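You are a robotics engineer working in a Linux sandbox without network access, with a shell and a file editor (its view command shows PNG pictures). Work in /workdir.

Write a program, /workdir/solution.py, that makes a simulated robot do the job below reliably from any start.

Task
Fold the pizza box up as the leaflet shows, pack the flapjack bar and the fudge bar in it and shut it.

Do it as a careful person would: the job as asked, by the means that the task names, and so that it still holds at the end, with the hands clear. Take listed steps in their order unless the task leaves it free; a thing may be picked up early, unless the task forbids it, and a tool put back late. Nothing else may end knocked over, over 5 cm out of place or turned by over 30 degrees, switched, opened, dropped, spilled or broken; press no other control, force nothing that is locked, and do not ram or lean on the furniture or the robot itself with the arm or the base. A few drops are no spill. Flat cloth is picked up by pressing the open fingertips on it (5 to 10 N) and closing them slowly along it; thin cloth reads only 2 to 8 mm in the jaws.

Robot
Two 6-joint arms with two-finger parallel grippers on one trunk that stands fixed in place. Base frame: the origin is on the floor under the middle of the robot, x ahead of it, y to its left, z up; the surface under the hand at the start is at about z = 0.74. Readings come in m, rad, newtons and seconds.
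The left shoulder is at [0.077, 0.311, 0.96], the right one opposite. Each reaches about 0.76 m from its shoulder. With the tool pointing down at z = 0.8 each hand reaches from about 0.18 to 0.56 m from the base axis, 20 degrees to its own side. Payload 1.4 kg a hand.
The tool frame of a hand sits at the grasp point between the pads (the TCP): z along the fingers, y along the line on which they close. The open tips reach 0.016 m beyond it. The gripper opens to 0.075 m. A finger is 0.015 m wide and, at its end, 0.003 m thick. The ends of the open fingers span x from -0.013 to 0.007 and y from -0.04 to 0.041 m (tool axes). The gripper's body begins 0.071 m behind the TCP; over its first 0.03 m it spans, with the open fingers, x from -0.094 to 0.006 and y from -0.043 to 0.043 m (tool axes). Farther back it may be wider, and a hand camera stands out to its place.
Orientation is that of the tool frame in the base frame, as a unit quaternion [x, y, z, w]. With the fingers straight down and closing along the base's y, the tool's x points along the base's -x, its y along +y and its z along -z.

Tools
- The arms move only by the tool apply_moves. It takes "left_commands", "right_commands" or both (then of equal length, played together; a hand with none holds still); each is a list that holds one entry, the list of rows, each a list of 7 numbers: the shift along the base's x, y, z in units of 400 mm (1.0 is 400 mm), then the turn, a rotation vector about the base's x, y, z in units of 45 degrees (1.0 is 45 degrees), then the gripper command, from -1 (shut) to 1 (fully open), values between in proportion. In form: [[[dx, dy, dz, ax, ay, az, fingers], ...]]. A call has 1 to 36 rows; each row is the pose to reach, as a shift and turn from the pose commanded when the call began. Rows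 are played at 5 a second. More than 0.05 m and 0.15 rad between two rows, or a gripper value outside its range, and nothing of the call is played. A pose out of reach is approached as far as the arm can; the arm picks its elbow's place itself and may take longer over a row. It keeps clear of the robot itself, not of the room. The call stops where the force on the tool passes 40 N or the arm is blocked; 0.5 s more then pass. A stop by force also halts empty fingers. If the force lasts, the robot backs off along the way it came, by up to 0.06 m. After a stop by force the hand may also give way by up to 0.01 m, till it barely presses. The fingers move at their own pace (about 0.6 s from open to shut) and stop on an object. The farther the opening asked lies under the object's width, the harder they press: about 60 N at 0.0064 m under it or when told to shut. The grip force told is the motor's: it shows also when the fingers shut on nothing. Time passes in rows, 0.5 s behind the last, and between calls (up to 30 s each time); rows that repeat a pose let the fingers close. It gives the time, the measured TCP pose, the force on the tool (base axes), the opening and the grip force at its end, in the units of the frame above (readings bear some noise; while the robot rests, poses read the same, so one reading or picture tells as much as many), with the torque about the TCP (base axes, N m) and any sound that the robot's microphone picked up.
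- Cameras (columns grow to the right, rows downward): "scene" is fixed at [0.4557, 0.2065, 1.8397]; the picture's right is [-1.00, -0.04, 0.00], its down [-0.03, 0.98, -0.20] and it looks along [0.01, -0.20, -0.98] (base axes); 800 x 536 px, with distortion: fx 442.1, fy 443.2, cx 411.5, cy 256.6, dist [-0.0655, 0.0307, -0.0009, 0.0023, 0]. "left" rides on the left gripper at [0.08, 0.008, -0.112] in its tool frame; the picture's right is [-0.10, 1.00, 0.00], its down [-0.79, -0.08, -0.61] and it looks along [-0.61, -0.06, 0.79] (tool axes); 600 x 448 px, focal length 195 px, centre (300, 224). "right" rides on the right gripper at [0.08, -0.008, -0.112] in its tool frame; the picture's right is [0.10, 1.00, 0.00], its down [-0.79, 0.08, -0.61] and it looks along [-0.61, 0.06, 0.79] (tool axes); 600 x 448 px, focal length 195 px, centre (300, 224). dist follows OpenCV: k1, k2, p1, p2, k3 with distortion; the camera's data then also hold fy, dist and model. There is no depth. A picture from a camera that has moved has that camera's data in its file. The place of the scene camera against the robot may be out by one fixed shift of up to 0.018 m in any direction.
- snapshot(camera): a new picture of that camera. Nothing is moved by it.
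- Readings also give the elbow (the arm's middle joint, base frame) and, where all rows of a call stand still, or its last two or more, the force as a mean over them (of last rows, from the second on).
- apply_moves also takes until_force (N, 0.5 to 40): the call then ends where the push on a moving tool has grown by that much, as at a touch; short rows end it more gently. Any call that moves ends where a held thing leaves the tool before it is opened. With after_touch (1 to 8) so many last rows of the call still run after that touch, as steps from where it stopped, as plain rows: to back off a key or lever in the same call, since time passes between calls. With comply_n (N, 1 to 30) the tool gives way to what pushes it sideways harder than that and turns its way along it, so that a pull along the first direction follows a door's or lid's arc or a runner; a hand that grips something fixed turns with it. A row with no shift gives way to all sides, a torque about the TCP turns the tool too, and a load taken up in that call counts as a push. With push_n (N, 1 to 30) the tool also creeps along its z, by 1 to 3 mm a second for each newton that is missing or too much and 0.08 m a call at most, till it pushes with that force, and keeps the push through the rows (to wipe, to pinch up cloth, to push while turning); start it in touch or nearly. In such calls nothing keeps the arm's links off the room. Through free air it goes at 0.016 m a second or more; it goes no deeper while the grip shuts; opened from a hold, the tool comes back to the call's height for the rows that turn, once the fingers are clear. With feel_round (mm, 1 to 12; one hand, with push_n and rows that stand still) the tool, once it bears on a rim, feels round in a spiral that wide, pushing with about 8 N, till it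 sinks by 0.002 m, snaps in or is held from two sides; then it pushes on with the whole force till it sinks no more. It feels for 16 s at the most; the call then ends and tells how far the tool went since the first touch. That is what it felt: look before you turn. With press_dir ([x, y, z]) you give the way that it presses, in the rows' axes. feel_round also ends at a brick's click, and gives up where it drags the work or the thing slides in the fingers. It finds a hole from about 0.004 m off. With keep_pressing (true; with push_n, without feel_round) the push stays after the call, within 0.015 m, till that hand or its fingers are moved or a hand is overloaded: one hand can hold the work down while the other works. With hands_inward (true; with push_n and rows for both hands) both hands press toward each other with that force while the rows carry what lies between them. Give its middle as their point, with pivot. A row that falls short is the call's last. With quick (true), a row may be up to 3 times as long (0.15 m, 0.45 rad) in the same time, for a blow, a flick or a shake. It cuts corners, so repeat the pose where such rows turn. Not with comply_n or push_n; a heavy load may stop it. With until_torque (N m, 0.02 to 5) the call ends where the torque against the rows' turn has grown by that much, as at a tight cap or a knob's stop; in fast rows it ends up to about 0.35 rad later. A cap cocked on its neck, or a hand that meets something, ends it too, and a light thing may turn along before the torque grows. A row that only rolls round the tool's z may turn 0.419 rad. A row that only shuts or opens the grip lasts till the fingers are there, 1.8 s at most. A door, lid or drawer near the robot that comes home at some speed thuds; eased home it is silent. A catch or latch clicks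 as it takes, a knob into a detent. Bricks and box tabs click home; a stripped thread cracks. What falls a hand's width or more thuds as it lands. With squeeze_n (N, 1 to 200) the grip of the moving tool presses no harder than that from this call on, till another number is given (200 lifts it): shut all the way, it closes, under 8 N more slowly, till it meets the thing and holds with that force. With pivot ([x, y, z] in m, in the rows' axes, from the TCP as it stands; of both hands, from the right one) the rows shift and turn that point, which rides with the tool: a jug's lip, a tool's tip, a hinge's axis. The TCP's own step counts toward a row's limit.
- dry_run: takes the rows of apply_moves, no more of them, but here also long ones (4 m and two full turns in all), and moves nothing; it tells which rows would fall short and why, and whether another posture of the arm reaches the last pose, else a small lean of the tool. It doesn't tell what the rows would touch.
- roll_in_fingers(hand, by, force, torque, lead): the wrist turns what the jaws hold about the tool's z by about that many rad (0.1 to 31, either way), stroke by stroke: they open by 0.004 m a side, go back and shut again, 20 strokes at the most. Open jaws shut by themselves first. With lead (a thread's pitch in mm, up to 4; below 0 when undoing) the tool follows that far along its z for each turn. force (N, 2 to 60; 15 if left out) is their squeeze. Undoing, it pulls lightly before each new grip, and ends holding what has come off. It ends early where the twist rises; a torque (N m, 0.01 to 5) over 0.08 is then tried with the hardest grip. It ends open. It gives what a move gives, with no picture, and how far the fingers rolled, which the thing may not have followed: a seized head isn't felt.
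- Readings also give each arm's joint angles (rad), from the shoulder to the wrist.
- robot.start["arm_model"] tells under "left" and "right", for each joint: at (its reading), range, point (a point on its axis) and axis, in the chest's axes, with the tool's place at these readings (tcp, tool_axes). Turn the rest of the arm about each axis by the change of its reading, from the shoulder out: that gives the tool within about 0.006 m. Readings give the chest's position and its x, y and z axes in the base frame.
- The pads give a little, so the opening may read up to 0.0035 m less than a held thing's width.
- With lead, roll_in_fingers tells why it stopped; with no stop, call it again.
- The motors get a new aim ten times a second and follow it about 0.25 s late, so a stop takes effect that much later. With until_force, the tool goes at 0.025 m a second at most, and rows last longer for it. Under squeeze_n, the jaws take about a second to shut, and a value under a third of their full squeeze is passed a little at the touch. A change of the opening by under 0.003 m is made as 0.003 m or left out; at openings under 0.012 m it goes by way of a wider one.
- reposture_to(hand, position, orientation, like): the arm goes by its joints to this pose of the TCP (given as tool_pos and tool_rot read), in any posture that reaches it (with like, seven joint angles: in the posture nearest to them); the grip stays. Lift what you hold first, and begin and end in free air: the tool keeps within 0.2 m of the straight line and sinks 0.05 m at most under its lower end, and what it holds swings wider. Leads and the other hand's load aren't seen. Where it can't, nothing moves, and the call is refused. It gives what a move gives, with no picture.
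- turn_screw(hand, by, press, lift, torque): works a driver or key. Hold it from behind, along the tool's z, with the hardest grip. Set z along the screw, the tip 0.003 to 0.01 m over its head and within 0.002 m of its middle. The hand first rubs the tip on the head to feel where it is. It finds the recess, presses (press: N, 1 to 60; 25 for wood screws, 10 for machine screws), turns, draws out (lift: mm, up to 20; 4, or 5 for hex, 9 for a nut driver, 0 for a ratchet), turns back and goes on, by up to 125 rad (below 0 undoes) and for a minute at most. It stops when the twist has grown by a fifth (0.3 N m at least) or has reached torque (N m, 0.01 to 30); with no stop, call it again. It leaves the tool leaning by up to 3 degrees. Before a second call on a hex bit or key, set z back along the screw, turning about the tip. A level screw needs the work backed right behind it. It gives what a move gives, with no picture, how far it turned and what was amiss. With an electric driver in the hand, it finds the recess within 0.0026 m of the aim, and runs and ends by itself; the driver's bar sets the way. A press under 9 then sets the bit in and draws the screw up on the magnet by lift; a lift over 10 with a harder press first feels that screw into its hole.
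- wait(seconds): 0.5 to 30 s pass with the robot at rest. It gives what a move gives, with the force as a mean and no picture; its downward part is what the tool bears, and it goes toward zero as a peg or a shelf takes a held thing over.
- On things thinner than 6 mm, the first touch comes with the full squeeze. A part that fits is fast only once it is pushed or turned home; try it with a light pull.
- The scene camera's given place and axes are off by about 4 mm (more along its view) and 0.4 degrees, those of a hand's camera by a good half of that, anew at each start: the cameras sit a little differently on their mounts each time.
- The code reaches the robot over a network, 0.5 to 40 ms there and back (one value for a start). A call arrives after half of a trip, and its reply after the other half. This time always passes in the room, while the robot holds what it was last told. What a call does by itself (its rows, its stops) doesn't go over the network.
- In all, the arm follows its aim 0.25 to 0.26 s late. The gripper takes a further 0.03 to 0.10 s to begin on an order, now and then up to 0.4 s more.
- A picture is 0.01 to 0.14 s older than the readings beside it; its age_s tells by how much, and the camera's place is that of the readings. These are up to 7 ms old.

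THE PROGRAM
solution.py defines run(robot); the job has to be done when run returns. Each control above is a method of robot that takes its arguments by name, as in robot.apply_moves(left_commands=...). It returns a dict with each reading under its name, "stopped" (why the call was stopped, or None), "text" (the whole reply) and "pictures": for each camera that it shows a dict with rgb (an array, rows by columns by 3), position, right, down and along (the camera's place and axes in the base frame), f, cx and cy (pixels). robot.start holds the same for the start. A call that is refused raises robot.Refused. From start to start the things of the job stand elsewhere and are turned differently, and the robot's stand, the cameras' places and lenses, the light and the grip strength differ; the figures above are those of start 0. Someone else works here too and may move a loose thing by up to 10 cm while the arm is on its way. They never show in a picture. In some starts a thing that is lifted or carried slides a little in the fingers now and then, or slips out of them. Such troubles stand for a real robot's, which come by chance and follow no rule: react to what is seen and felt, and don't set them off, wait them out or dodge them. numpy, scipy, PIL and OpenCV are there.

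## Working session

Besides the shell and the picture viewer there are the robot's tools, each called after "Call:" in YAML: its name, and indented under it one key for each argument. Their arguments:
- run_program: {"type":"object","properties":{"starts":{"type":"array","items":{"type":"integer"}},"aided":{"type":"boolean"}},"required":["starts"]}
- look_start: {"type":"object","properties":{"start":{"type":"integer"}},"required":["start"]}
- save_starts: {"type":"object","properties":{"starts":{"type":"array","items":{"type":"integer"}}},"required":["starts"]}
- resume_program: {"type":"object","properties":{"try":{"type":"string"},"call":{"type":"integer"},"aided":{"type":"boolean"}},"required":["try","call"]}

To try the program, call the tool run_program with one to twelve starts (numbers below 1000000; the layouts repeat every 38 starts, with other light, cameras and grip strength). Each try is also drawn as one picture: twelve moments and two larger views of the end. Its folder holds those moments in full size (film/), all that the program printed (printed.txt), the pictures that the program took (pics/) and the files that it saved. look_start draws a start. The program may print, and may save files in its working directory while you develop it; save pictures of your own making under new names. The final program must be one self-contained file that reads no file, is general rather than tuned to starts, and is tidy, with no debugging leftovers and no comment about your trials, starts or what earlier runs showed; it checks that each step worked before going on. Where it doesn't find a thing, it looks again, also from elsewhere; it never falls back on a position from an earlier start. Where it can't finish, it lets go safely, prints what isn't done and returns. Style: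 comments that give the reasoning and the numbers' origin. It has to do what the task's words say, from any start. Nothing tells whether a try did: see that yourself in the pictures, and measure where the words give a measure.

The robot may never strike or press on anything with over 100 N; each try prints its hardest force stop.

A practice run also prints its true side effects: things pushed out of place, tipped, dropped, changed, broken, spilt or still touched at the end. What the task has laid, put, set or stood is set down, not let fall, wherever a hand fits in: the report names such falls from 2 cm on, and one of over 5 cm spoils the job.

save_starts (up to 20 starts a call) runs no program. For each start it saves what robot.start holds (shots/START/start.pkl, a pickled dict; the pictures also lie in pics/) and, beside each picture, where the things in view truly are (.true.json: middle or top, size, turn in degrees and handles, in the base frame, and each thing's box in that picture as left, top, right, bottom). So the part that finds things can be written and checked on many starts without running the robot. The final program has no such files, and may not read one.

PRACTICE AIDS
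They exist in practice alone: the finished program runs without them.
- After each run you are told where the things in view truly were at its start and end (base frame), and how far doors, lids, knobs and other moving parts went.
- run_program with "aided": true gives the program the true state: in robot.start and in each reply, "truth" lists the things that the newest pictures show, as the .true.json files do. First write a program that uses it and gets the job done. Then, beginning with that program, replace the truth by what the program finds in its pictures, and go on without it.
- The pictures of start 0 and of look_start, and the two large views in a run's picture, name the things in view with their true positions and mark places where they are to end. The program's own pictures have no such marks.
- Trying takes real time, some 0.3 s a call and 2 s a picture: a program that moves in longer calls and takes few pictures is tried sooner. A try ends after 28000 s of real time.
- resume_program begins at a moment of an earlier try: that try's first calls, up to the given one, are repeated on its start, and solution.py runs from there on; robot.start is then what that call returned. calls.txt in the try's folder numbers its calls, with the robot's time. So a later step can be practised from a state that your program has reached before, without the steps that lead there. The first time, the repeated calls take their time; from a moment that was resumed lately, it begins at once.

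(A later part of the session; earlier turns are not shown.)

```bash
cd /workdir && cat src/f_fold.py
```

```text
KEEP,GIVE=0.65,12.
# flap: the crease it turns about, its length, where along the crease the fingers may go
FLAPS={'side+':('side+',53.,(-70,70)),'side-':('side-',53.,(-70,70)),'wing+':('wing+',45.3,(-285,-208)),'wing-':('wing-',45.3,(-285,-208)),
       'flap':('flap',44.9,(-52,52)),'inner':('top',59.2,(-24,24)),'front':('front',59.,(-60,60))}
def crease_frame(st,name,along=0):
    """A point of the crease, and the direction across it, away from the parent panel."""
    parent,p,d,_=PANELS[name]; R,t=st.frames()[parent]; d=np.array([*d,0.]); p=np.array([*p,0.])+abs(d[[1,0,2]])*along
    return t+R@p,R@d
def with_angles(st,angles):
    st=st.copy(); st.ang.update(angles); return st
def bent(name,angle): return {'top':angle/2,'inner':angle/2} if name=='inner' else {name:angle}
def bend(st,name): return st.ang['top']+st.ang['inner'] if name=='inner' else st.ang[name]
def arc(r,degrees): return r*heading(degrees)[:2]
class Jaws:
    """A hand whose jaws close across a level crease. Places are (out from the crease, up from the card's middle); lean > 0 tips the hand the way the flap folds."""
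    def __init__(s,st,crease,h,sign,along,pitch):
        s.h,s.sign=h,sign; s.p,out=crease_frame(st,crease,along); s.out=unit(out*[1,1,0]); s.axis=cross(s.out,Z); s.p[2]=TABLE+THICK/2
        y=s.out*sign; s.R=rot(y,pitch)@np.array([cross(y,-Z),y,-Z]).T; s.tip=TIP-X*10*ramp(s.R[2,0],-0.1,0.1)
    def pose(s,which,place,lean,w,f=(0,0),grip=None):
        """which: -1 puts the inner fingertip at the place, 1 the outer one, 0 the point between them."""
        return Pt(s.p+s.out*place[0]+Z*place[1],rot(s.axis,lean)@s.R,w,s.tip+Y*which*s.sign*w/2,s.out*f[0]+Z*f[1],grip)
    def pin(s,d,lean,w,press=0,grip=None,up=0,both=False):
        return s.pose(both-1,[-d,THICK/2+up]+arc(both*w/2,lean),lean,w,(0,-press),grip)
    def place(s,p): return np.array([(p-s.p)@s.out,p[2]-s.p[2]])
def rate(b,h,keys,other=None):
    """The worth of a hand's key poses: their least clearance, which counts for little beyond 12 mm."""
    m=np.inf
    for pt,card,touch in keys:
        m=min(m,b.spare(h,pt,card,touch,other))
        if m<-15: return m
    return min(m,12)+0.1*min(m,40)
# ---------------------------------------------------------------- folding a flap with one hand
FLAT_LEAN,MOST_LEAN=-2.2,46.
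def pinch_steps(L,d,start,goal,lean0=0.):
    """(flap angle, lean of the hand, opening) while one fingertip pins the card d inside the crease and the other carries the flap's edge round."""
    out=[]; A=np.array([-d,THICK/2]); lean=lean0
    for th in np.r_[np.arange(start,goal,1.),goal]:
        E=arc(L,th)-A; psi,far=azimuth(E),np.linalg.norm(E)
        if not out: overlap=far*np.sin(np.radians(psi-lean0))
        stuck=psi-np.degrees(np.arcsin(min(overlap/far,1)))
        lean=max(lean,min(max(min(stuck,lean+1) if th-lean<58 else lean0,th-78 if th>78 else lean0),MOST_LEAN))
        if lean>=MOST_LEAN and th-lean<40: out.append((th,lean,out[-1][2])); break
        w=max(far*np.cos(np.radians(psi-lean))+THICK/2*abs(np.sin(np.radians(th-lean))),0)
        if th>90+lean: w=(d*np.sin(np.radians(th))+THICK)/np.sin(np.radians(th-lean))
        out.append((th,lean,w))
    return np.array(out)
def farthest(name): return {'inner':28,'side+':36,'side-':36}.get(name,40)
def plan_pinch(b,st,name,draws=100):
    crease,L,span=FLAPS[name]; now=bend(st,name); touch=(name,crease,PANELS[crease][0])+('fear+','fear-')*(name=='inner')
    cards=[Card(with_angles(st,bent(name,a))) for a in(now,max(now,45),135)]
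    def score(h,sign,along,pitch):
        J=Jaws(st,crease,h,sign,along,pitch); d=OPEN-7-L
        keys=[(J.pin(d,MOST_LEAN,62,21),cards[1],touch),(J.pin(6,FLAT_LEAN,OPEN,27),cards[0],touch),(J.pin(20,0,OPEN,up=70),cards[0],touch),(J.pin(farthest(name),MOST_LEAN,20,21),cards[2],touch)]
        if name=='inner': keys=[(J.pin(10,42,60,21),cards[1],touch),*keys[1:3]]
        return rate(b,h,keys)-0.12*abs(pitch)-abs(along-np.mean(span))*0.02+min(b.room.on_table(J.p-J.out*15)-25,0)+0.2*(now<LOW)*min(b.room.on_table(J.p+J.out*L)-10,0)
    return search(score,list(HANDS),[1,-1],span,(-40,40),draws=draws)
def rest_angle(farthest): return KEEP*(farthest-GIVE)
def pinch_pass(b,name,how,goal,squeeze,hold,firmness):
    """Fold the flap toward `goal` once and let it go. Returns how far it can have gone."""
    crease,L,_=FLAPS[name]; st=b.est.box(); J=Jaws(st,crease,*how); h=J.h; now=max(bend(st,name),0); low=now<LOW; lean=FLAT_LEAN
    d=6 if low else min(OPEN-7-L*np.cos(np.radians(now)),farthest(name)); S=pinch_steps(L,d,now,goal,lean); w0=min(S[0,2]+(11 if low else 14),OPEN)
    high=L*np.sin(np.radians(now))+12; above=J.pin(d,lean,w0,up=high); press=firmness*(24 if low else 21)
    if np.linalg.norm(b.aim[h].point(above.at)-above.point())>60 or np.trace(b.aim[h].R.T@above.R)<2.8: b.travel(h,J.pin(d,lean,w0,up=high+20))
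    b.go(h,above,step=15,free=True,squeeze_n=200)
    off=(above.point()-b.here(h).point(above.at))*[0.7,0.7,0]
    def down(w,force,grip=None): return J.pin(d,FLAT_LEAN,w,force,grip,-3,low).but(off,grip=grip)
    rows=b.path(h,[down(w0,0)],step=12); rows+=rows[-1:]+between(rows[-1],down(w0,press+3*low),12); rows+=rows[-1:]
    rows+=between(rows[-1],down(S[0,2],press+3*low,S[0,2]-20),2.7); rows+=rows[-1:]*3
    caught=True
    if low:
        b.play({h:rows},again=2,squeeze_n=squeeze); rows=[]; rep(b,h,'catch'); caught=b.width(h)>L-9 and b.last[h+'_finger_force']>5
        if caught: d=max(b.width(h)+1-L,1); S=pinch_steps(L,d,now,goal,lean)
    if caught:
        elbow=[inverse(h,pt.tcp,pt.R)[2] for pt in(J.pin(d,lean,w) for _,lean,w in S)]
        t=np.r_[0,np.cumsum(np.max([abs(np.diff(S[:,1]))/np.where(S[1:,1]<(22 if low else 8),3.5,6),abs(np.diff(S[:,2]))/4,abs(np.diff(elbow))/0.07],0))+1e-6]
        for k in np.linspace(0,t[-1],int(t[-1])+2)[1:]:
            th,lean,w=(np.interp(k,t,S[:,i]) for i in range(3)); grip=max(w-20+12*ramp(th,100,135),0)
            rows.append(J.pin(d,lean,w,press,grip,up=-3-lean/12).but(off*low,grip=grip))
        b.play({h:rows},again=2,carry_on=S[-1,0]>100,squeeze_n=squeeze); rep(b,h,'d%.0f %s'%(d,I(S[-1])))
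        if b.last[h+'_finger_force']>3 or S[-1,0]>100: b.wait(hold)
    high=max(high,L*np.sin(np.radians(min(rest_angle(S[-1,0]+20),90)))+14)
    b.go(h,J.pin(d,lean,OPEN,press*0.5),J.pin(d,lean*0.6*(not low),OPEN,3),J.pin(d,0,OPEN,up=high),step=15,spin=8,squeeze_n=200,again=1,carry_on=True)
    return S[-1,0]+(8 if low else 25) if caught else 25
LOW=10
def fold_flap(b,name,plan,least,most):
    """Pinch the flap up, further each time, until it rests at `least` degrees or the card has slid out of good reach."""
    def spread(low,high):
        low,high=low-4,max(high,low+5); top=0.2*(low+high)
        return {name:(low-top,high-top),'top':(top-3,top+3)} if name=='inner' else {name:(low,high)}
    room,how=plan; h=how[0]; make_way(b,OTHER[h]); let_go(b,h)
    b.travel(h,Jaws(b.est.box(),FLAPS[name][0],*how).pin(15,0,OPEN,up=30+40*(name=='inner' or bend(b.est.box(),name)>15))); st=observe(b,h); overloads=b.overloads
    for _ in range(5):
        now=bend(st,name); firmness=max(1-0.06*(b.overloads-overloads),0.65)
        if now>=least or b.spare(h,Jaws(st,FLAPS[name][0],*how).pin(6,FLAT_LEAN,OPEN,27),Card(st),NAMES)<min(room-8,-2): return
        goal,squeeze,hold=(50,17,2) if now<LOW else (70,10,2) if now<22 else (145,11,2 if now<38 else 4)
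        b.outcomes=(spread(now,rest_angle(goal+25)),)
        b.outcomes=(spread(now,rest_angle(pinch_pass(b,name,how,min(goal,most),squeeze,hold,firmness))),); st=review(b,h)
# ---------------------------------------------------------------- holding the card down
RIM=((89,89),(-55,55),52)
def hold_pose(st,h,u,v,z,tilt,side,roll,up=0,press=0):
    """Shut fingertips on the card, or a little apart on the front wall's rim, which then lies between them."""
    p=st.c+st.R@[u,v,THICK]; R=leaning(h,p,tilt,side,roll)
    return Pt(p+Z*(z+up),R,3*(z>0),TIP-X*10*ramp(R[2,0],-0.1,0.1),-Z*press)
def plan_hold(b,st,h,patch,cards,other,draws=100,press=18):
    """The best way for a hand to press somewhere on the patch (range of u, range of v, height). A hold that it has already is kept if it will do."""
    *spans,z=patch; touch=('front','top','inner','fear+','fear-','flap') if z else ('base','back','lid','front')
    def score(u,v,*lean):
        pt=hold_pose(st,h,u,v,z,*lean,press=press); m=rate(b,h,[(pt,cards[0],touch)],other); tilt=np.hypot(*lean[:2])
        if m>-15: m=min(m,rate(b,h,[(pt,c,touch) for c in cards[1:]]+[(pt.but(Z*(35 if z else 65),f=(0,0,0)),cards[0],())],other if z else None))
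        return m-0.05*tilt-0.25*max(tilt-24,0)-0.01*abs(lean[2])-0.02*abs(v-np.mean(spans[1]))+min(b.room.on_table(pt.point())-20,0)
    now=b.holding.get(h)
    if now and now[2]==z and all(lo<=x<=hi for x,(lo,hi) in zip(now,spans)) and score(*now[:2],*now[3:])>4: return score(*now[:2],*now[3:]),now
    value,(u,v,*lean)=search(score,*spans,(-30,40),(-30,30),(-100,100),draws=2*draws)
    return value,[u,v,z,*lean]
def best_pair(b,st,options,draws):
    """The best way to share the work: (score, working hand's arguments, holding hand's). Each option is a plan for the working hand: its score, its arguments, its key poses from where the work begins, and the patch to be held."""
    best=(-np.inf,None,None)
    for value,how,keys,patch in sorted(options,key=lambda f:-f[0]-2*(OTHER[f[1][0]] in b.holding)):
        if value<-15 and best[1] is None: best=(value,how,None)
        if value<max(best[0],-15) or best[0]>10: continue
        h=how[0]; q0,q1=(inverse(h,p.tcp,p.R) for p in(rest_pose(h),keys[0][0]))
        other=np.r_[b.bulk(h,*(k[0] for k in keys)),obstacle(*(arm_balls(h,q0+(q1-q0)*t,OPEN) for t in(0.4,0.7)))]
        held=plan_hold(b,st,OTHER[h],patch,list(dict.fromkeys(k[1] for k in keys)),other,draws)
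        best=max(best,(min(value,held[0]+3),how,held[1]),key=lambda f:f[0])
    return best
def let_go(b,h):
    if h not in b.holding: return
    g=OTHER[h]; pt=b.aim[h].but(f=(0,0,0)); up=pt.but(Z*65)
    if apart(b.balls(h,up),b.bulk(g))<20: b.travel(g,rest_pose(g))
    del b.holding[h]; b.go(h,pt,up,step=20)
def come_clear(b):
    """End all pushing, and lift both hands off the work together, so that neither gets in the other's way; then draw them apart."""
    b.holding={}; eased={}
    for h in HANDS: pt=b.here(h); eased[h]=pt.but(w=max(pt.w,20))
    lift=max(TABLE+85-min(pt.point(TIP)[2] for pt in eased.values()),0); near=apart(b.balls('left'),b.bulk('right'))<60
    raised={h:pt.but(Z*lift) for h,pt in eased.items() if near or lift>10 and pt.point(TIP)[2]<TABLE+75}
    parted={h:pt.but(unit((shoulder(h)-pt.tcp)*[1,1,0])*55) for h,pt in raised.items() if near}
    for poses in({h:eased[h] for h in raised},raised,parted):
        with suppress(Stuck):
            if poses: b.play({h:b.path(h,[pt],step=14) for h,pt in poses.items()},squeeze_n=200,again=1,carry_on=True)
def make_way(b,h):
    let_go(b,h)
    if not b.at_rest(h): b.travel(h,rest_pose(h))
def take_hold(b,h,how):
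    """Have the other hand hold the box for hand h. 18 N on the card gives 10 N of friction, twice what a fold takes."""
    g=OTHER[h]; let_go(b,h)
    if b.holding.get(g)==how: return
    make_way(b,h); let_go(b,g); rim=how[2]>0; b.travel(g,hold_pose(b.est.box(),g,*how,up=35 if rim else 65)); st=observe(b,g)
    over=hold_pose(st,g,*how,up=7); shift=follow(b,g,[over],step=14,most=10)
    if rim: shift=settle(b,g,over,shift,most=10)
    pt=hold_pose(st,g,*how,press=14 if rim else 18).but(shift*[1,1,0]); b.holding[g]=how; b.go(g,pt,pt,pt,again=1); rep(b,g,'hold')
def follow(b,h,pts,shift=None,step=9,most=25,**kw):
    """Go through the poses, aiming off by `shift`; return the shift that also makes up for the error now left."""
    shift=np.zeros(3) if shift is None else shift
    b.go(h,*(p.but(shift,grip=p.grip) for p in pts),step=step,again=1,carry_on=True,**kw); err=pts[-1].point()-b.here(h).point(pts[-1].at); b.err=err; b.err_t=b.last['time_s']
    shift=shift+0.9*err; return shift*min(1,most/np.linalg.norm(shift))
def settle(b,h,pt,shift,times=2,**kw):
    for _ in range(times):
        if np.linalg.norm(b.err)>2.5: shift=follow(b,h,[pt,pt],shift,**kw)
    return shift
# ---------------------------------------------------------------- folding a flap with two hands
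def scoop_pose(J,L,angle,start,lean,gap=0,force=(0,0),w=34):
    """The outer pad behind a flap that stood at `start`: the flap's edge bears on the pad until the flap is the steeper of the two, then the fingertip bears on the flap. `force` is (toward the crease, round it)."""
    face=max(angle,90+lean); overlap=np.interp(angle,[35,80],[min(L*np.sin(np.radians(start))+THICK/2,14),14])
    tip=arc(L,angle)-arc(overlap,face)+arc(THICK/2*np.cos(np.radians(face-angle))+3*ramp(angle,95,150),face-90)
    return J.pose(1,tip+[gap,0],lean,w,arc(-force[0],angle)+arc(force[1],angle+90))
def plan_scoop(b,st,name,goal,draws=100):
    crease,L,span=FLAPS[name]; now=st.ang[name]; cards=[Card(with_angles(st,{name:a})) for a in(now,min(goal,100),goal)]; touch=(name,PANELS[name][0])
    def keys(h,sign,along,pitch,lean):
        J=Jaws(st,crease,h,sign,along,pitch); first=scoop_pose(J,L,now,now,lean,gap=9)
        return [(first.but(Z*45),cards[0],()),(first,cards[0],touch),(scoop_pose(J,L,min(goal,100),now,lean),cards[1],touch),(scoop_pose(J,L,goal,now,lean),cards[2],touch)]
    def plan(h,part):
        def score(sign,along,pitch,lean): return rate(b,h,keys(h,sign,along,pitch,lean))-0.06*abs(pitch)-0.05*abs(lean+12)-0.2*max(45-now+lean,0)
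        value,how=search(score,[1,-1],part,(-40,40),(-30,15),draws=draws//2)
        lo,hi=(-75,125 if st.ang['front']<5 else 60) if name[0]=='s' else (-290,-165)
        return value,[h]+how,keys(h,*how),((max(how[1]-reach,lo),min(how[1]+reach,hi)),(-68,68),0)
    cuts=np.linspace(*span,4); reach=110 if name[0]=='s' else 60
    return best_pair(b,st,[plan(h,tuple(cuts[i:i+2])) for h in HANDS for i in range(3)],draws)
def scoop(b,name,plan,goal,force=0,seconds=5):
    """Push a flap that stands ajar round to `goal` and keep it there, while the other hand holds the box."""
    _,(*how,lean),hold=plan; h=how[0]; crease,L,_=FLAPS[name]; take_hold(b,h,hold)
    st=b.est.box(); now=st.ang[name]; b.travel(h,scoop_pose(Jaws(st,crease,*how),L,now,now,lean,gap=9).but(Z*45))
    st=observe(b,h); J=Jaws(st,crease,*how); begin=now=max(st.ang[name],0); free=min(goal,130)
    def pose(a,**k): return scoop_pose(J,L,a,now,lean,**k)
    def pushing(a): return pose(a,force=(np.interp(a,[25,60],[2,0]),np.interp(a,[0,90,150],[1,2.5,4])*min(0.3+(a-now)/40,1)))
    ears=[n for n in HINGES if PANELS[n][0]==name]; stood={name:(max(now-5,20),105)}
    b.outcomes=({**stood,**{n:(st.ang[n]-6,st.ang[n]+6) for n in ears}},{**stood,**dict.fromkeys(ears,(-50,8))})[:1+bool(force)]
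    shift=follow(b,h,[pose(now,gap=9)],step=14)
    for end in([85] if begin<70<95<free else [])+[free]:
        rows=[pushing(a) for a in np.linspace(begin,end,int(abs(end-begin)/8)+2)]; shift=follow(b,h,rows,shift*0.7,most=12); begin=end; rep(b,h,'at%d'%end)
    if goal>free:
        rows=[pushing(a) for a in np.linspace(free,goal,4)[1:]]
        if force:
            rows=[rows[0].but(shift*[1,1,0],f=-J.out*4.5-Z*4)]
            for down in range(8,force+1,4):
                pt=pose(goal).but(shift*[1,1,0],f=-J.out*7-Z*down); b.go(h,*rows,pt,pt,step=6,again=1); rows=[]; rep(b,h,str(down))
                if b.here(h).point(pt.at)[2]<pt.point()[2]+1: break
        else: settle(b,h,rows[-1],follow(b,h,rows,shift*0.7,step=6,most=12),most=14)
    b.wait(seconds); rep(b,h,'held')
    back=min(max(rest_angle(goal),now),85); b.go(h,*[pose(a,force=(0,(a-100)/15)) for a in(130,105) if a<goal],pose(back,gap=6),pose(back,gap=6).but(Z*50),step=14,again=1,carry_on=True)
    review(b,h)
# ---------------------------------------------------------------- the ears
SHUT=BALLS[BALLS[:,4]!=0]
EAR_ARM=45.
def ear_touch(st,name,angle,h,tilt,side,roll,low,twist,lead):
    """Shut fingers against the outer face of an ear: the fingertip's place, the tool's axes, the way to push, and where on the ear they bear (from its crease, above the side's)."""
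    su,sv=(1 if name[0]=='f' else -1),(1 if name[-1]=='+' else -1); F,t=with_angles(st,{name:angle}).frames()[name]; push=unit(F[:,2]*[1,1,0])
    R=rot(cross(push,Z),lead)@rot(Z,su*sv*twist*(70-angle))@leaning(h,st.c+st.R@[88.2*su,86.6*sv,0],tilt,side,roll)
    L=(SHUT[:,:3]-TIP+4*X)@R.T@F; r=SHUT[:,3]; along,up=EAR_ARM+su*L[:,0],low+sv*L[:,1]
    deep=np.where((along<60+0.7*r)&(up<51+0.7*r),L[:,2]+r,-99); i=deep.argmax(); soft=np.exp((deep-deep[i])/1.5)
    return t+F@[(88.2+EAR_ARM)*su,(86.6+low)*sv,-deep[i]-THICK/2],R,push,soft@along/soft.sum(),soft@up/soft.sum(),deep[i]
def ear_pose(st,name,angle,*how,gap=0,up=0,push=0):
    p,R,n=ear_touch(st,name,angle,*how)[:3]; p[2]=max(p[2],TABLE+12)
    return Pt(p-n*gap+Z*up,R,0,TIP-4*X,n*push)
def plan_ear(b,st,name,goal=142,draws=100):
    touch=(name,'base','back','front'); start=st.ang[name]; stages=[a for a in(15,65,110,goal) if a>start]; cards=[Card(with_angles(st,{name:a})) for a in(start,*stages)]
    def keys(*how): return [(ear_pose(st,name,start,*how,gap=9,up=60),cards[0],()),(ear_pose(st,name,start,*how,gap=4),cards[0],touch),*((ear_pose(st,name,a,*how),c,touch) for a,c in zip(stages,cards[1:]))]
    def tipping(*how):
        """A push high on the ear and near its crease tips the side wall. Early in the sweep that jams the ear's corner on the floor, late it bends the wall back out."""
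        bear=np.array([ear_touch(st,name,a,*how)[3:] for a in(max(start,10),130)])
        return [16*(start<45),6]@np.maximum(bear[:,1]/np.maximum(bear[:,0],10)-0.45,0)+0.25*np.maximum(bear[:,2]-12,0).sum()
    def plan(h):
        score,how=search(lambda *x:rate(b,h,keys(h,*x))-tipping(h,*x)-0.04*np.hypot(*x[:2]),(-20,45),(-35,35),(-100,100),(11,28),(0,0.9),(0,25),draws=draws*3//2)
        return score,[h]+how,keys(h,*how),RIM if st.ang['front']>60 else ((-125,60) if name[0]=='f' else (-60,125),(-65,65),0)
    return best_pair(b,st,[plan(h) for h in HANDS],draws)
def fold_ear(b,name,plan,goal,seconds):
    """Sweep an ear round to `goal` with shut fingers, while the other hand holds the box."""
    _,how,hold=plan; h=how[0]; side=PANELS[name][0]; take_hold(b,h,hold)
    st=b.est.box(); b.travel(h,ear_pose(st,name,st.ang[name],*how,gap=9,up=60)); st=observe(b,h); start=last=st.ang[name]
    def pose(a,**k): return ear_pose(st,name,a,*how,**k)
    b.outcomes=({name:(start-10,125),**({} if b.locked else {side:(st.ang[side]-13,st.ang[side]+5)})},)
    shift=follow(b,h,[pose(start,gap=9,up=60),pose(start,gap=9,up=3)],step=14,most=10)
    for end in(a for a in(50,goal) if a>start):
        rows=[pose(a,push=0.5+1.5*max(a,0)/140,up=np.interp(a,[0,70,140],[0,4,-1])) for a in np.linspace(last,end,int((end-last)/10)+2)]
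        shift=follow(b,h,rows,shift*0.7,step=15,most=10); last=end; rep(b,h,'at%d'%end)
        if np.linalg.norm(b.err)>22: break
    else: settle(b,h,rows[-1],shift,most=12); b.wait(seconds); rep(b,h,'held')
    back=min(last-45,80); b.go(h,*(pose(a,push=1) for a in(140,120,100) if a<last-10),pose(back,gap=3,up=3),pose(back,gap=3,up=62),step=14,again=1,carry_on=True)
    review(b,h)
# ---------------------------------------------------------------- the front wall
def curled(total):
    """The three creases of the front as the inner wall goes round."""
    front=np.interp(total,[35,70,110,150,180,210,270],[0,10,42,72,82,87,90]); top=min(0.52*(total-front),90)
    return {'front':front,'top':top,'inner':total-front-top}
def curl_pose(J,total,scoop,gap=0):
    """The inner fingertip behind the inner wall, until that has come up and leans over the ears."""
    a=curled(total); under=max(total,104+scoop)
    tip=arc(53,a['front'])+arc(6.9,a['front']+a['top'])+arc(52.3,total)-arc(np.interp(total,[80,125],[24,20]),under)+arc(np.interp(total,[100,170],[3.5,1.3]),under-90)
    if tip[1]<0.5: tip+=arc((0.5-tip[1])/np.sin(np.radians(under)),under)
    force=[np.interp(total,[30,70,110,148],v) for v in([0,-3,-3,-2.5],[0,1.2,-0.3,-2])]
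    return J.pose(-1,tip+[gap,0],np.interp(total,[85,140],[scoop,-15]),np.interp(total,[100,150],[0,62]),force)
# total angle: the inner fingertip's place (out, up), the opening and the force (out, up)
OVER={158:(-35,76,62,-3,-2),168:(-28,68,62,0.5,-3),183:(-27,58,55,1,-5),205:(-30,45,40,1,-6)}
def over_pose(J,total):
    """The fingertip slides out along the inner wall for a long lever, then draws the front wall back off the ears, which it would jam, and presses down."""
    out,up,w,*force=OVER[total]; return J.pose(-1,(out,up),-15,w,force)
ROLLED={'front':90,'top':82,'inner':97,'side+':89,'side-':89,'fear+':90,'fear-':90}
UNROLLED=(((84,94),(73,83),(95,105)),((74,92),(25,55),(85,120)),((38,66),(10,22),(20,85)),((10,40),(8,18),(15,55)))
def plan_press(b,st,h,other,draws=100):
    st=with_angles(st,ROLLED); return plan_hold(b,st,h,((88,88),(-68,68),52),[Card(st)],other,draws,26)
def curled_up(st): return bend(st,'inner')>75
def wedged(st): return st.ang['front']>75 and st.ang['front']+bend(st,'inner')>215
def plan_roll(b,st,draws=100):
    touch=('front','top','inner','fear+','fear-'); cards=[Card(st)]+[Card(with_angles(st,curled(a))) for a in(110,158,205,270)]
    def keys(h,sign,along,pitch,scoop):
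        J=Jaws(st,'front',h,sign,along,pitch); first=roll_start(J,st,scoop); poses=curl_pose(J,110,scoop),cover_pose(J,scoop,60) if curled_up(st) else over_pose(J,158),over_pose(J,205),J.pose(1,(1.3,16),0,35)
        return [(first.but(Z*50),cards[0],()),(first,cards[0],touch)]+[(pt,c,touch) for pt,c in zip(poses,cards[1:])][int(curled_up(st)):]
    def plan(h,span):
        def worth(sign,along,pitch,scoop): return rate(b,h,keys(h,sign,along,pitch,scoop))-0.1*abs(pitch+20*sign*np.sign(along))-0.1*(scoop+40)-0.08*(45-abs(along))
        score,how=search(worth,[1,-1],span,(-40,40),(-40,-22),draws=draws*2//3)
        if score>-15: score=min(score,plan_press(b,st,OTHER[h],b.bulk(h,Jaws(st,'front',h,*how[:3]).pose(0,(-3,10),0,9)),draws//2)[0]+3)
        return score,[h]+how,keys(h,*how),((-42,10),(-65,65),0)
    return best_pair(b,st,[plan(h,span) for h in HANDS for span in((-45,-20),(20,45))],draws)
def upright_pose(J,front,start,scoop,**kw):
    """The outer pad stands the front wall up; the curled inner wall, 58 mm long, passes between the jaws."""
    return scoop_pose(J,53,front,start,max(scoop,-28),w=70,**kw)
def cover_pose(J,scoop,w):
    """With the outer pad on the upright front wall, the hand leans out until the inner fingertip is above the inner wall's edge."""
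    return J.pose(1,(1.3,42),scoop,w,(-2,0))
def roll_start(J,st,scoop):
    """Where the fingers begin: before the inner wall's edge, or astride the front if an earlier go has left it curled."""
    if curled_up(st): return upright_pose(J,st.ang['front'],st.ang['front'],scoop,gap=16)
    if st.ang['front']<30: return curl_pose(J,st.ang['front']+bend(st,'inner'),scoop,gap=18).but(f=(0,0,0))
    return curl_pose(J,118,scoop,gap=18).but(f=(0,0,0))
def roll_over(b,plan):
    """Carry the inner wall's edge up, over the ears and down, then seat its tabs."""
    _,(*how,scoop),hold=plan; h=how[0]; take_hold(b,h,hold)
    st=b.est.box(); b.travel(h,roll_start(Jaws(st,'front',*how),st,scoop).but(Z*50)); st=observe(b,h)
    J=Jaws(st,'front',*how); last=min(st.ang['front']+bend(st,'inner'),118); clicks=max(b.clicks+1,2); loose={n:(72,92) for n in ROLLED if n[-1] in'+-'}
    b.outcomes=tuple({**dict(zip(('front','top','inner'),ranges)),**loose} for ranges in UNROLLED)
    shift=follow(b,h,[roll_start(J,st,scoop)],step=14)
    if curled_up(st):
        now=st.ang['front']; shift=follow(b,h,[upright_pose(J,a,now,scoop,force=(0,2)) for a in np.linspace(now,90,7)],shift*0.7,step=5,most=12,squeeze_n=20); rep(b,h,'upright')
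        shift=follow(b,h,[cover_pose(J,scoop,w) for w in(70,70,60,50,50)],shift*0.7,step=5,most=12); rep(b,h,'cover')
    else:
        for a in(a for a in(80,115,140) if a>last):
            shift=follow(b,h,[curl_pose(J,t,scoop) for t in np.linspace(last,a,6)[1:]],shift*0.7,step=8 if a<100 else 4,most=12,squeeze_n=20); rep(b,h,str(a)); last=a
        pt=over_pose(J,158); shift=settle(b,h,pt,follow(b,h,[pt,pt],shift*0.7,step=4,most=16),1,most=16); shift-=J.out*(shift@J.out); rep(b,h,'158')
    for a in(168,183,205)[2*curled_up(st):]: shift=follow(b,h,[over_pose(J,a)]*2,shift*0.7,step=3,most=12); rep(b,h,str(a))
    if b.err[2]<-7: b.go(h,*[b.aim[h].but(f=J.out*5-Z*14)]*3,step=3,again=1,carry_on=True); rep(b,h,'harder')
    heard=b.clicks; close_wall(b,h,J,shift*[1,1,0])
    if b.width(h)<5: b.outcomes=b.outcomes[2:]
    try: seat_tabs(b,h,J,clicks)
    finally:
        if b.clicks>=heard+2: b.locked=True; b.est.fix(ROLLED); b.outcomes=({},)
    b.go(h,*[b.here(h).but(w=26 if b.locked else 60)]*2,squeeze_n=200,again=1,carry_on=True); come_clear(b); make_way(b,OTHER[h]); st=review(b,h)
    if b.clicks>=2 and st.ang['front']+bend(st,'inner')>258: b.locked=True; b.est.fix(ROLLED)
def close_wall(b,h,J,shift):
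    """Work the jaws down over the double wall and squeeze it, in turns. Fingertips on the floor would jam, so they are lifted off it first."""
    for down in(10,16,22):
        wedge=[J.pose(1,(1.3,z),lean,35,(-1,-down*part)).but(shift) for z,lean,part in((34,-10,0.5),(22,-5,1),(16,0,1),(16,0,1))]
        b.go(h,*wedge,step=4,again=3,carry_on=True,squeeze_n=20); rep(b,h,'down'); deep=J.place(b.here(h).point(J.tip))[1]<20
        if deep: b.go(h,*[J.pose(1,(1.3,16),0,35).but(shift/2)]*3,again=1,carry_on=True); rep(b,h,'up')
        b.go(h,*[J.pose(1,(1.3,16),0,9,(0,0 if deep else -6)).but(shift/2,grip=0)]*6,step=5,again=2,carry_on=True,squeeze_n=55); rep(b,h,'hard')
        if b.width(h)<13: break
def seat_tabs(b,h,J,clicks):
    """Squeeze the double wall until the tabs are over their slots, and have the other hand press them in."""
    if not 5<b.width(h)<16: return
    g=OTHER[h]; clamp=J.pose(0,(J.place(b.here(h).point(J.tip))[0],10),0,9,(0,-8))
    for n,a in ROLLED.items(): b.est.expect(n,a,2)
    b.go(h,clamp,clamp,clamp,again=1,carry_on=True,squeeze_n=200); rep(b,h,'eased')
    pt=b.aim[g].but(f=(0,0,0)); del b.holding[g]; b.go(g,pt,pt.but(Z*65),step=20); value,how=plan_press(b,b.est.box(),g,b.bulk(h),200); log('press %.0f'%value,I(how))
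    b.est.loosen(place=5,yaw=1.5); b.travel(g,hold_pose(b.est.box(),g,*how,up=35)); st=observe(b,g,steady=False)
    u=88.
    for _ in range(5):
        over=hold_pose(st,g,u,*how[1:],up=7); shift=settle(b,g,over,follow(b,g,[over],step=14,most=10),most=10)*[1,1,0]
        for f in(15,30):
            pt=hold_pose(st,g,u,*how[1:],press=f).but(shift); b.go(g,pt,pt,pt,again=2,carry_on=True); rep(b,g,str(f))
            if b.here(g).point(pt.at)[2]<TABLE+40: break
        b.wait(1.5); u+=3 if (b.here(g).point(pt.at)-st.c)@st.R[:,0]<74 else -2.3
        if b.clicks<clicks: b.go(h,*[clamp.but(w=14)]*3,again=1,carry_on=True); rep(b,h,'loose')
        if b.clicks>=clicks: return b.go(g,over)
        b.go(h,*[clamp]*3,again=2,carry_on=True); b.go(g,b.here(g).but(Z*(over.point()[2]-b.here(g).point(over.at)[2])),over,again=2,carry_on=True)
```

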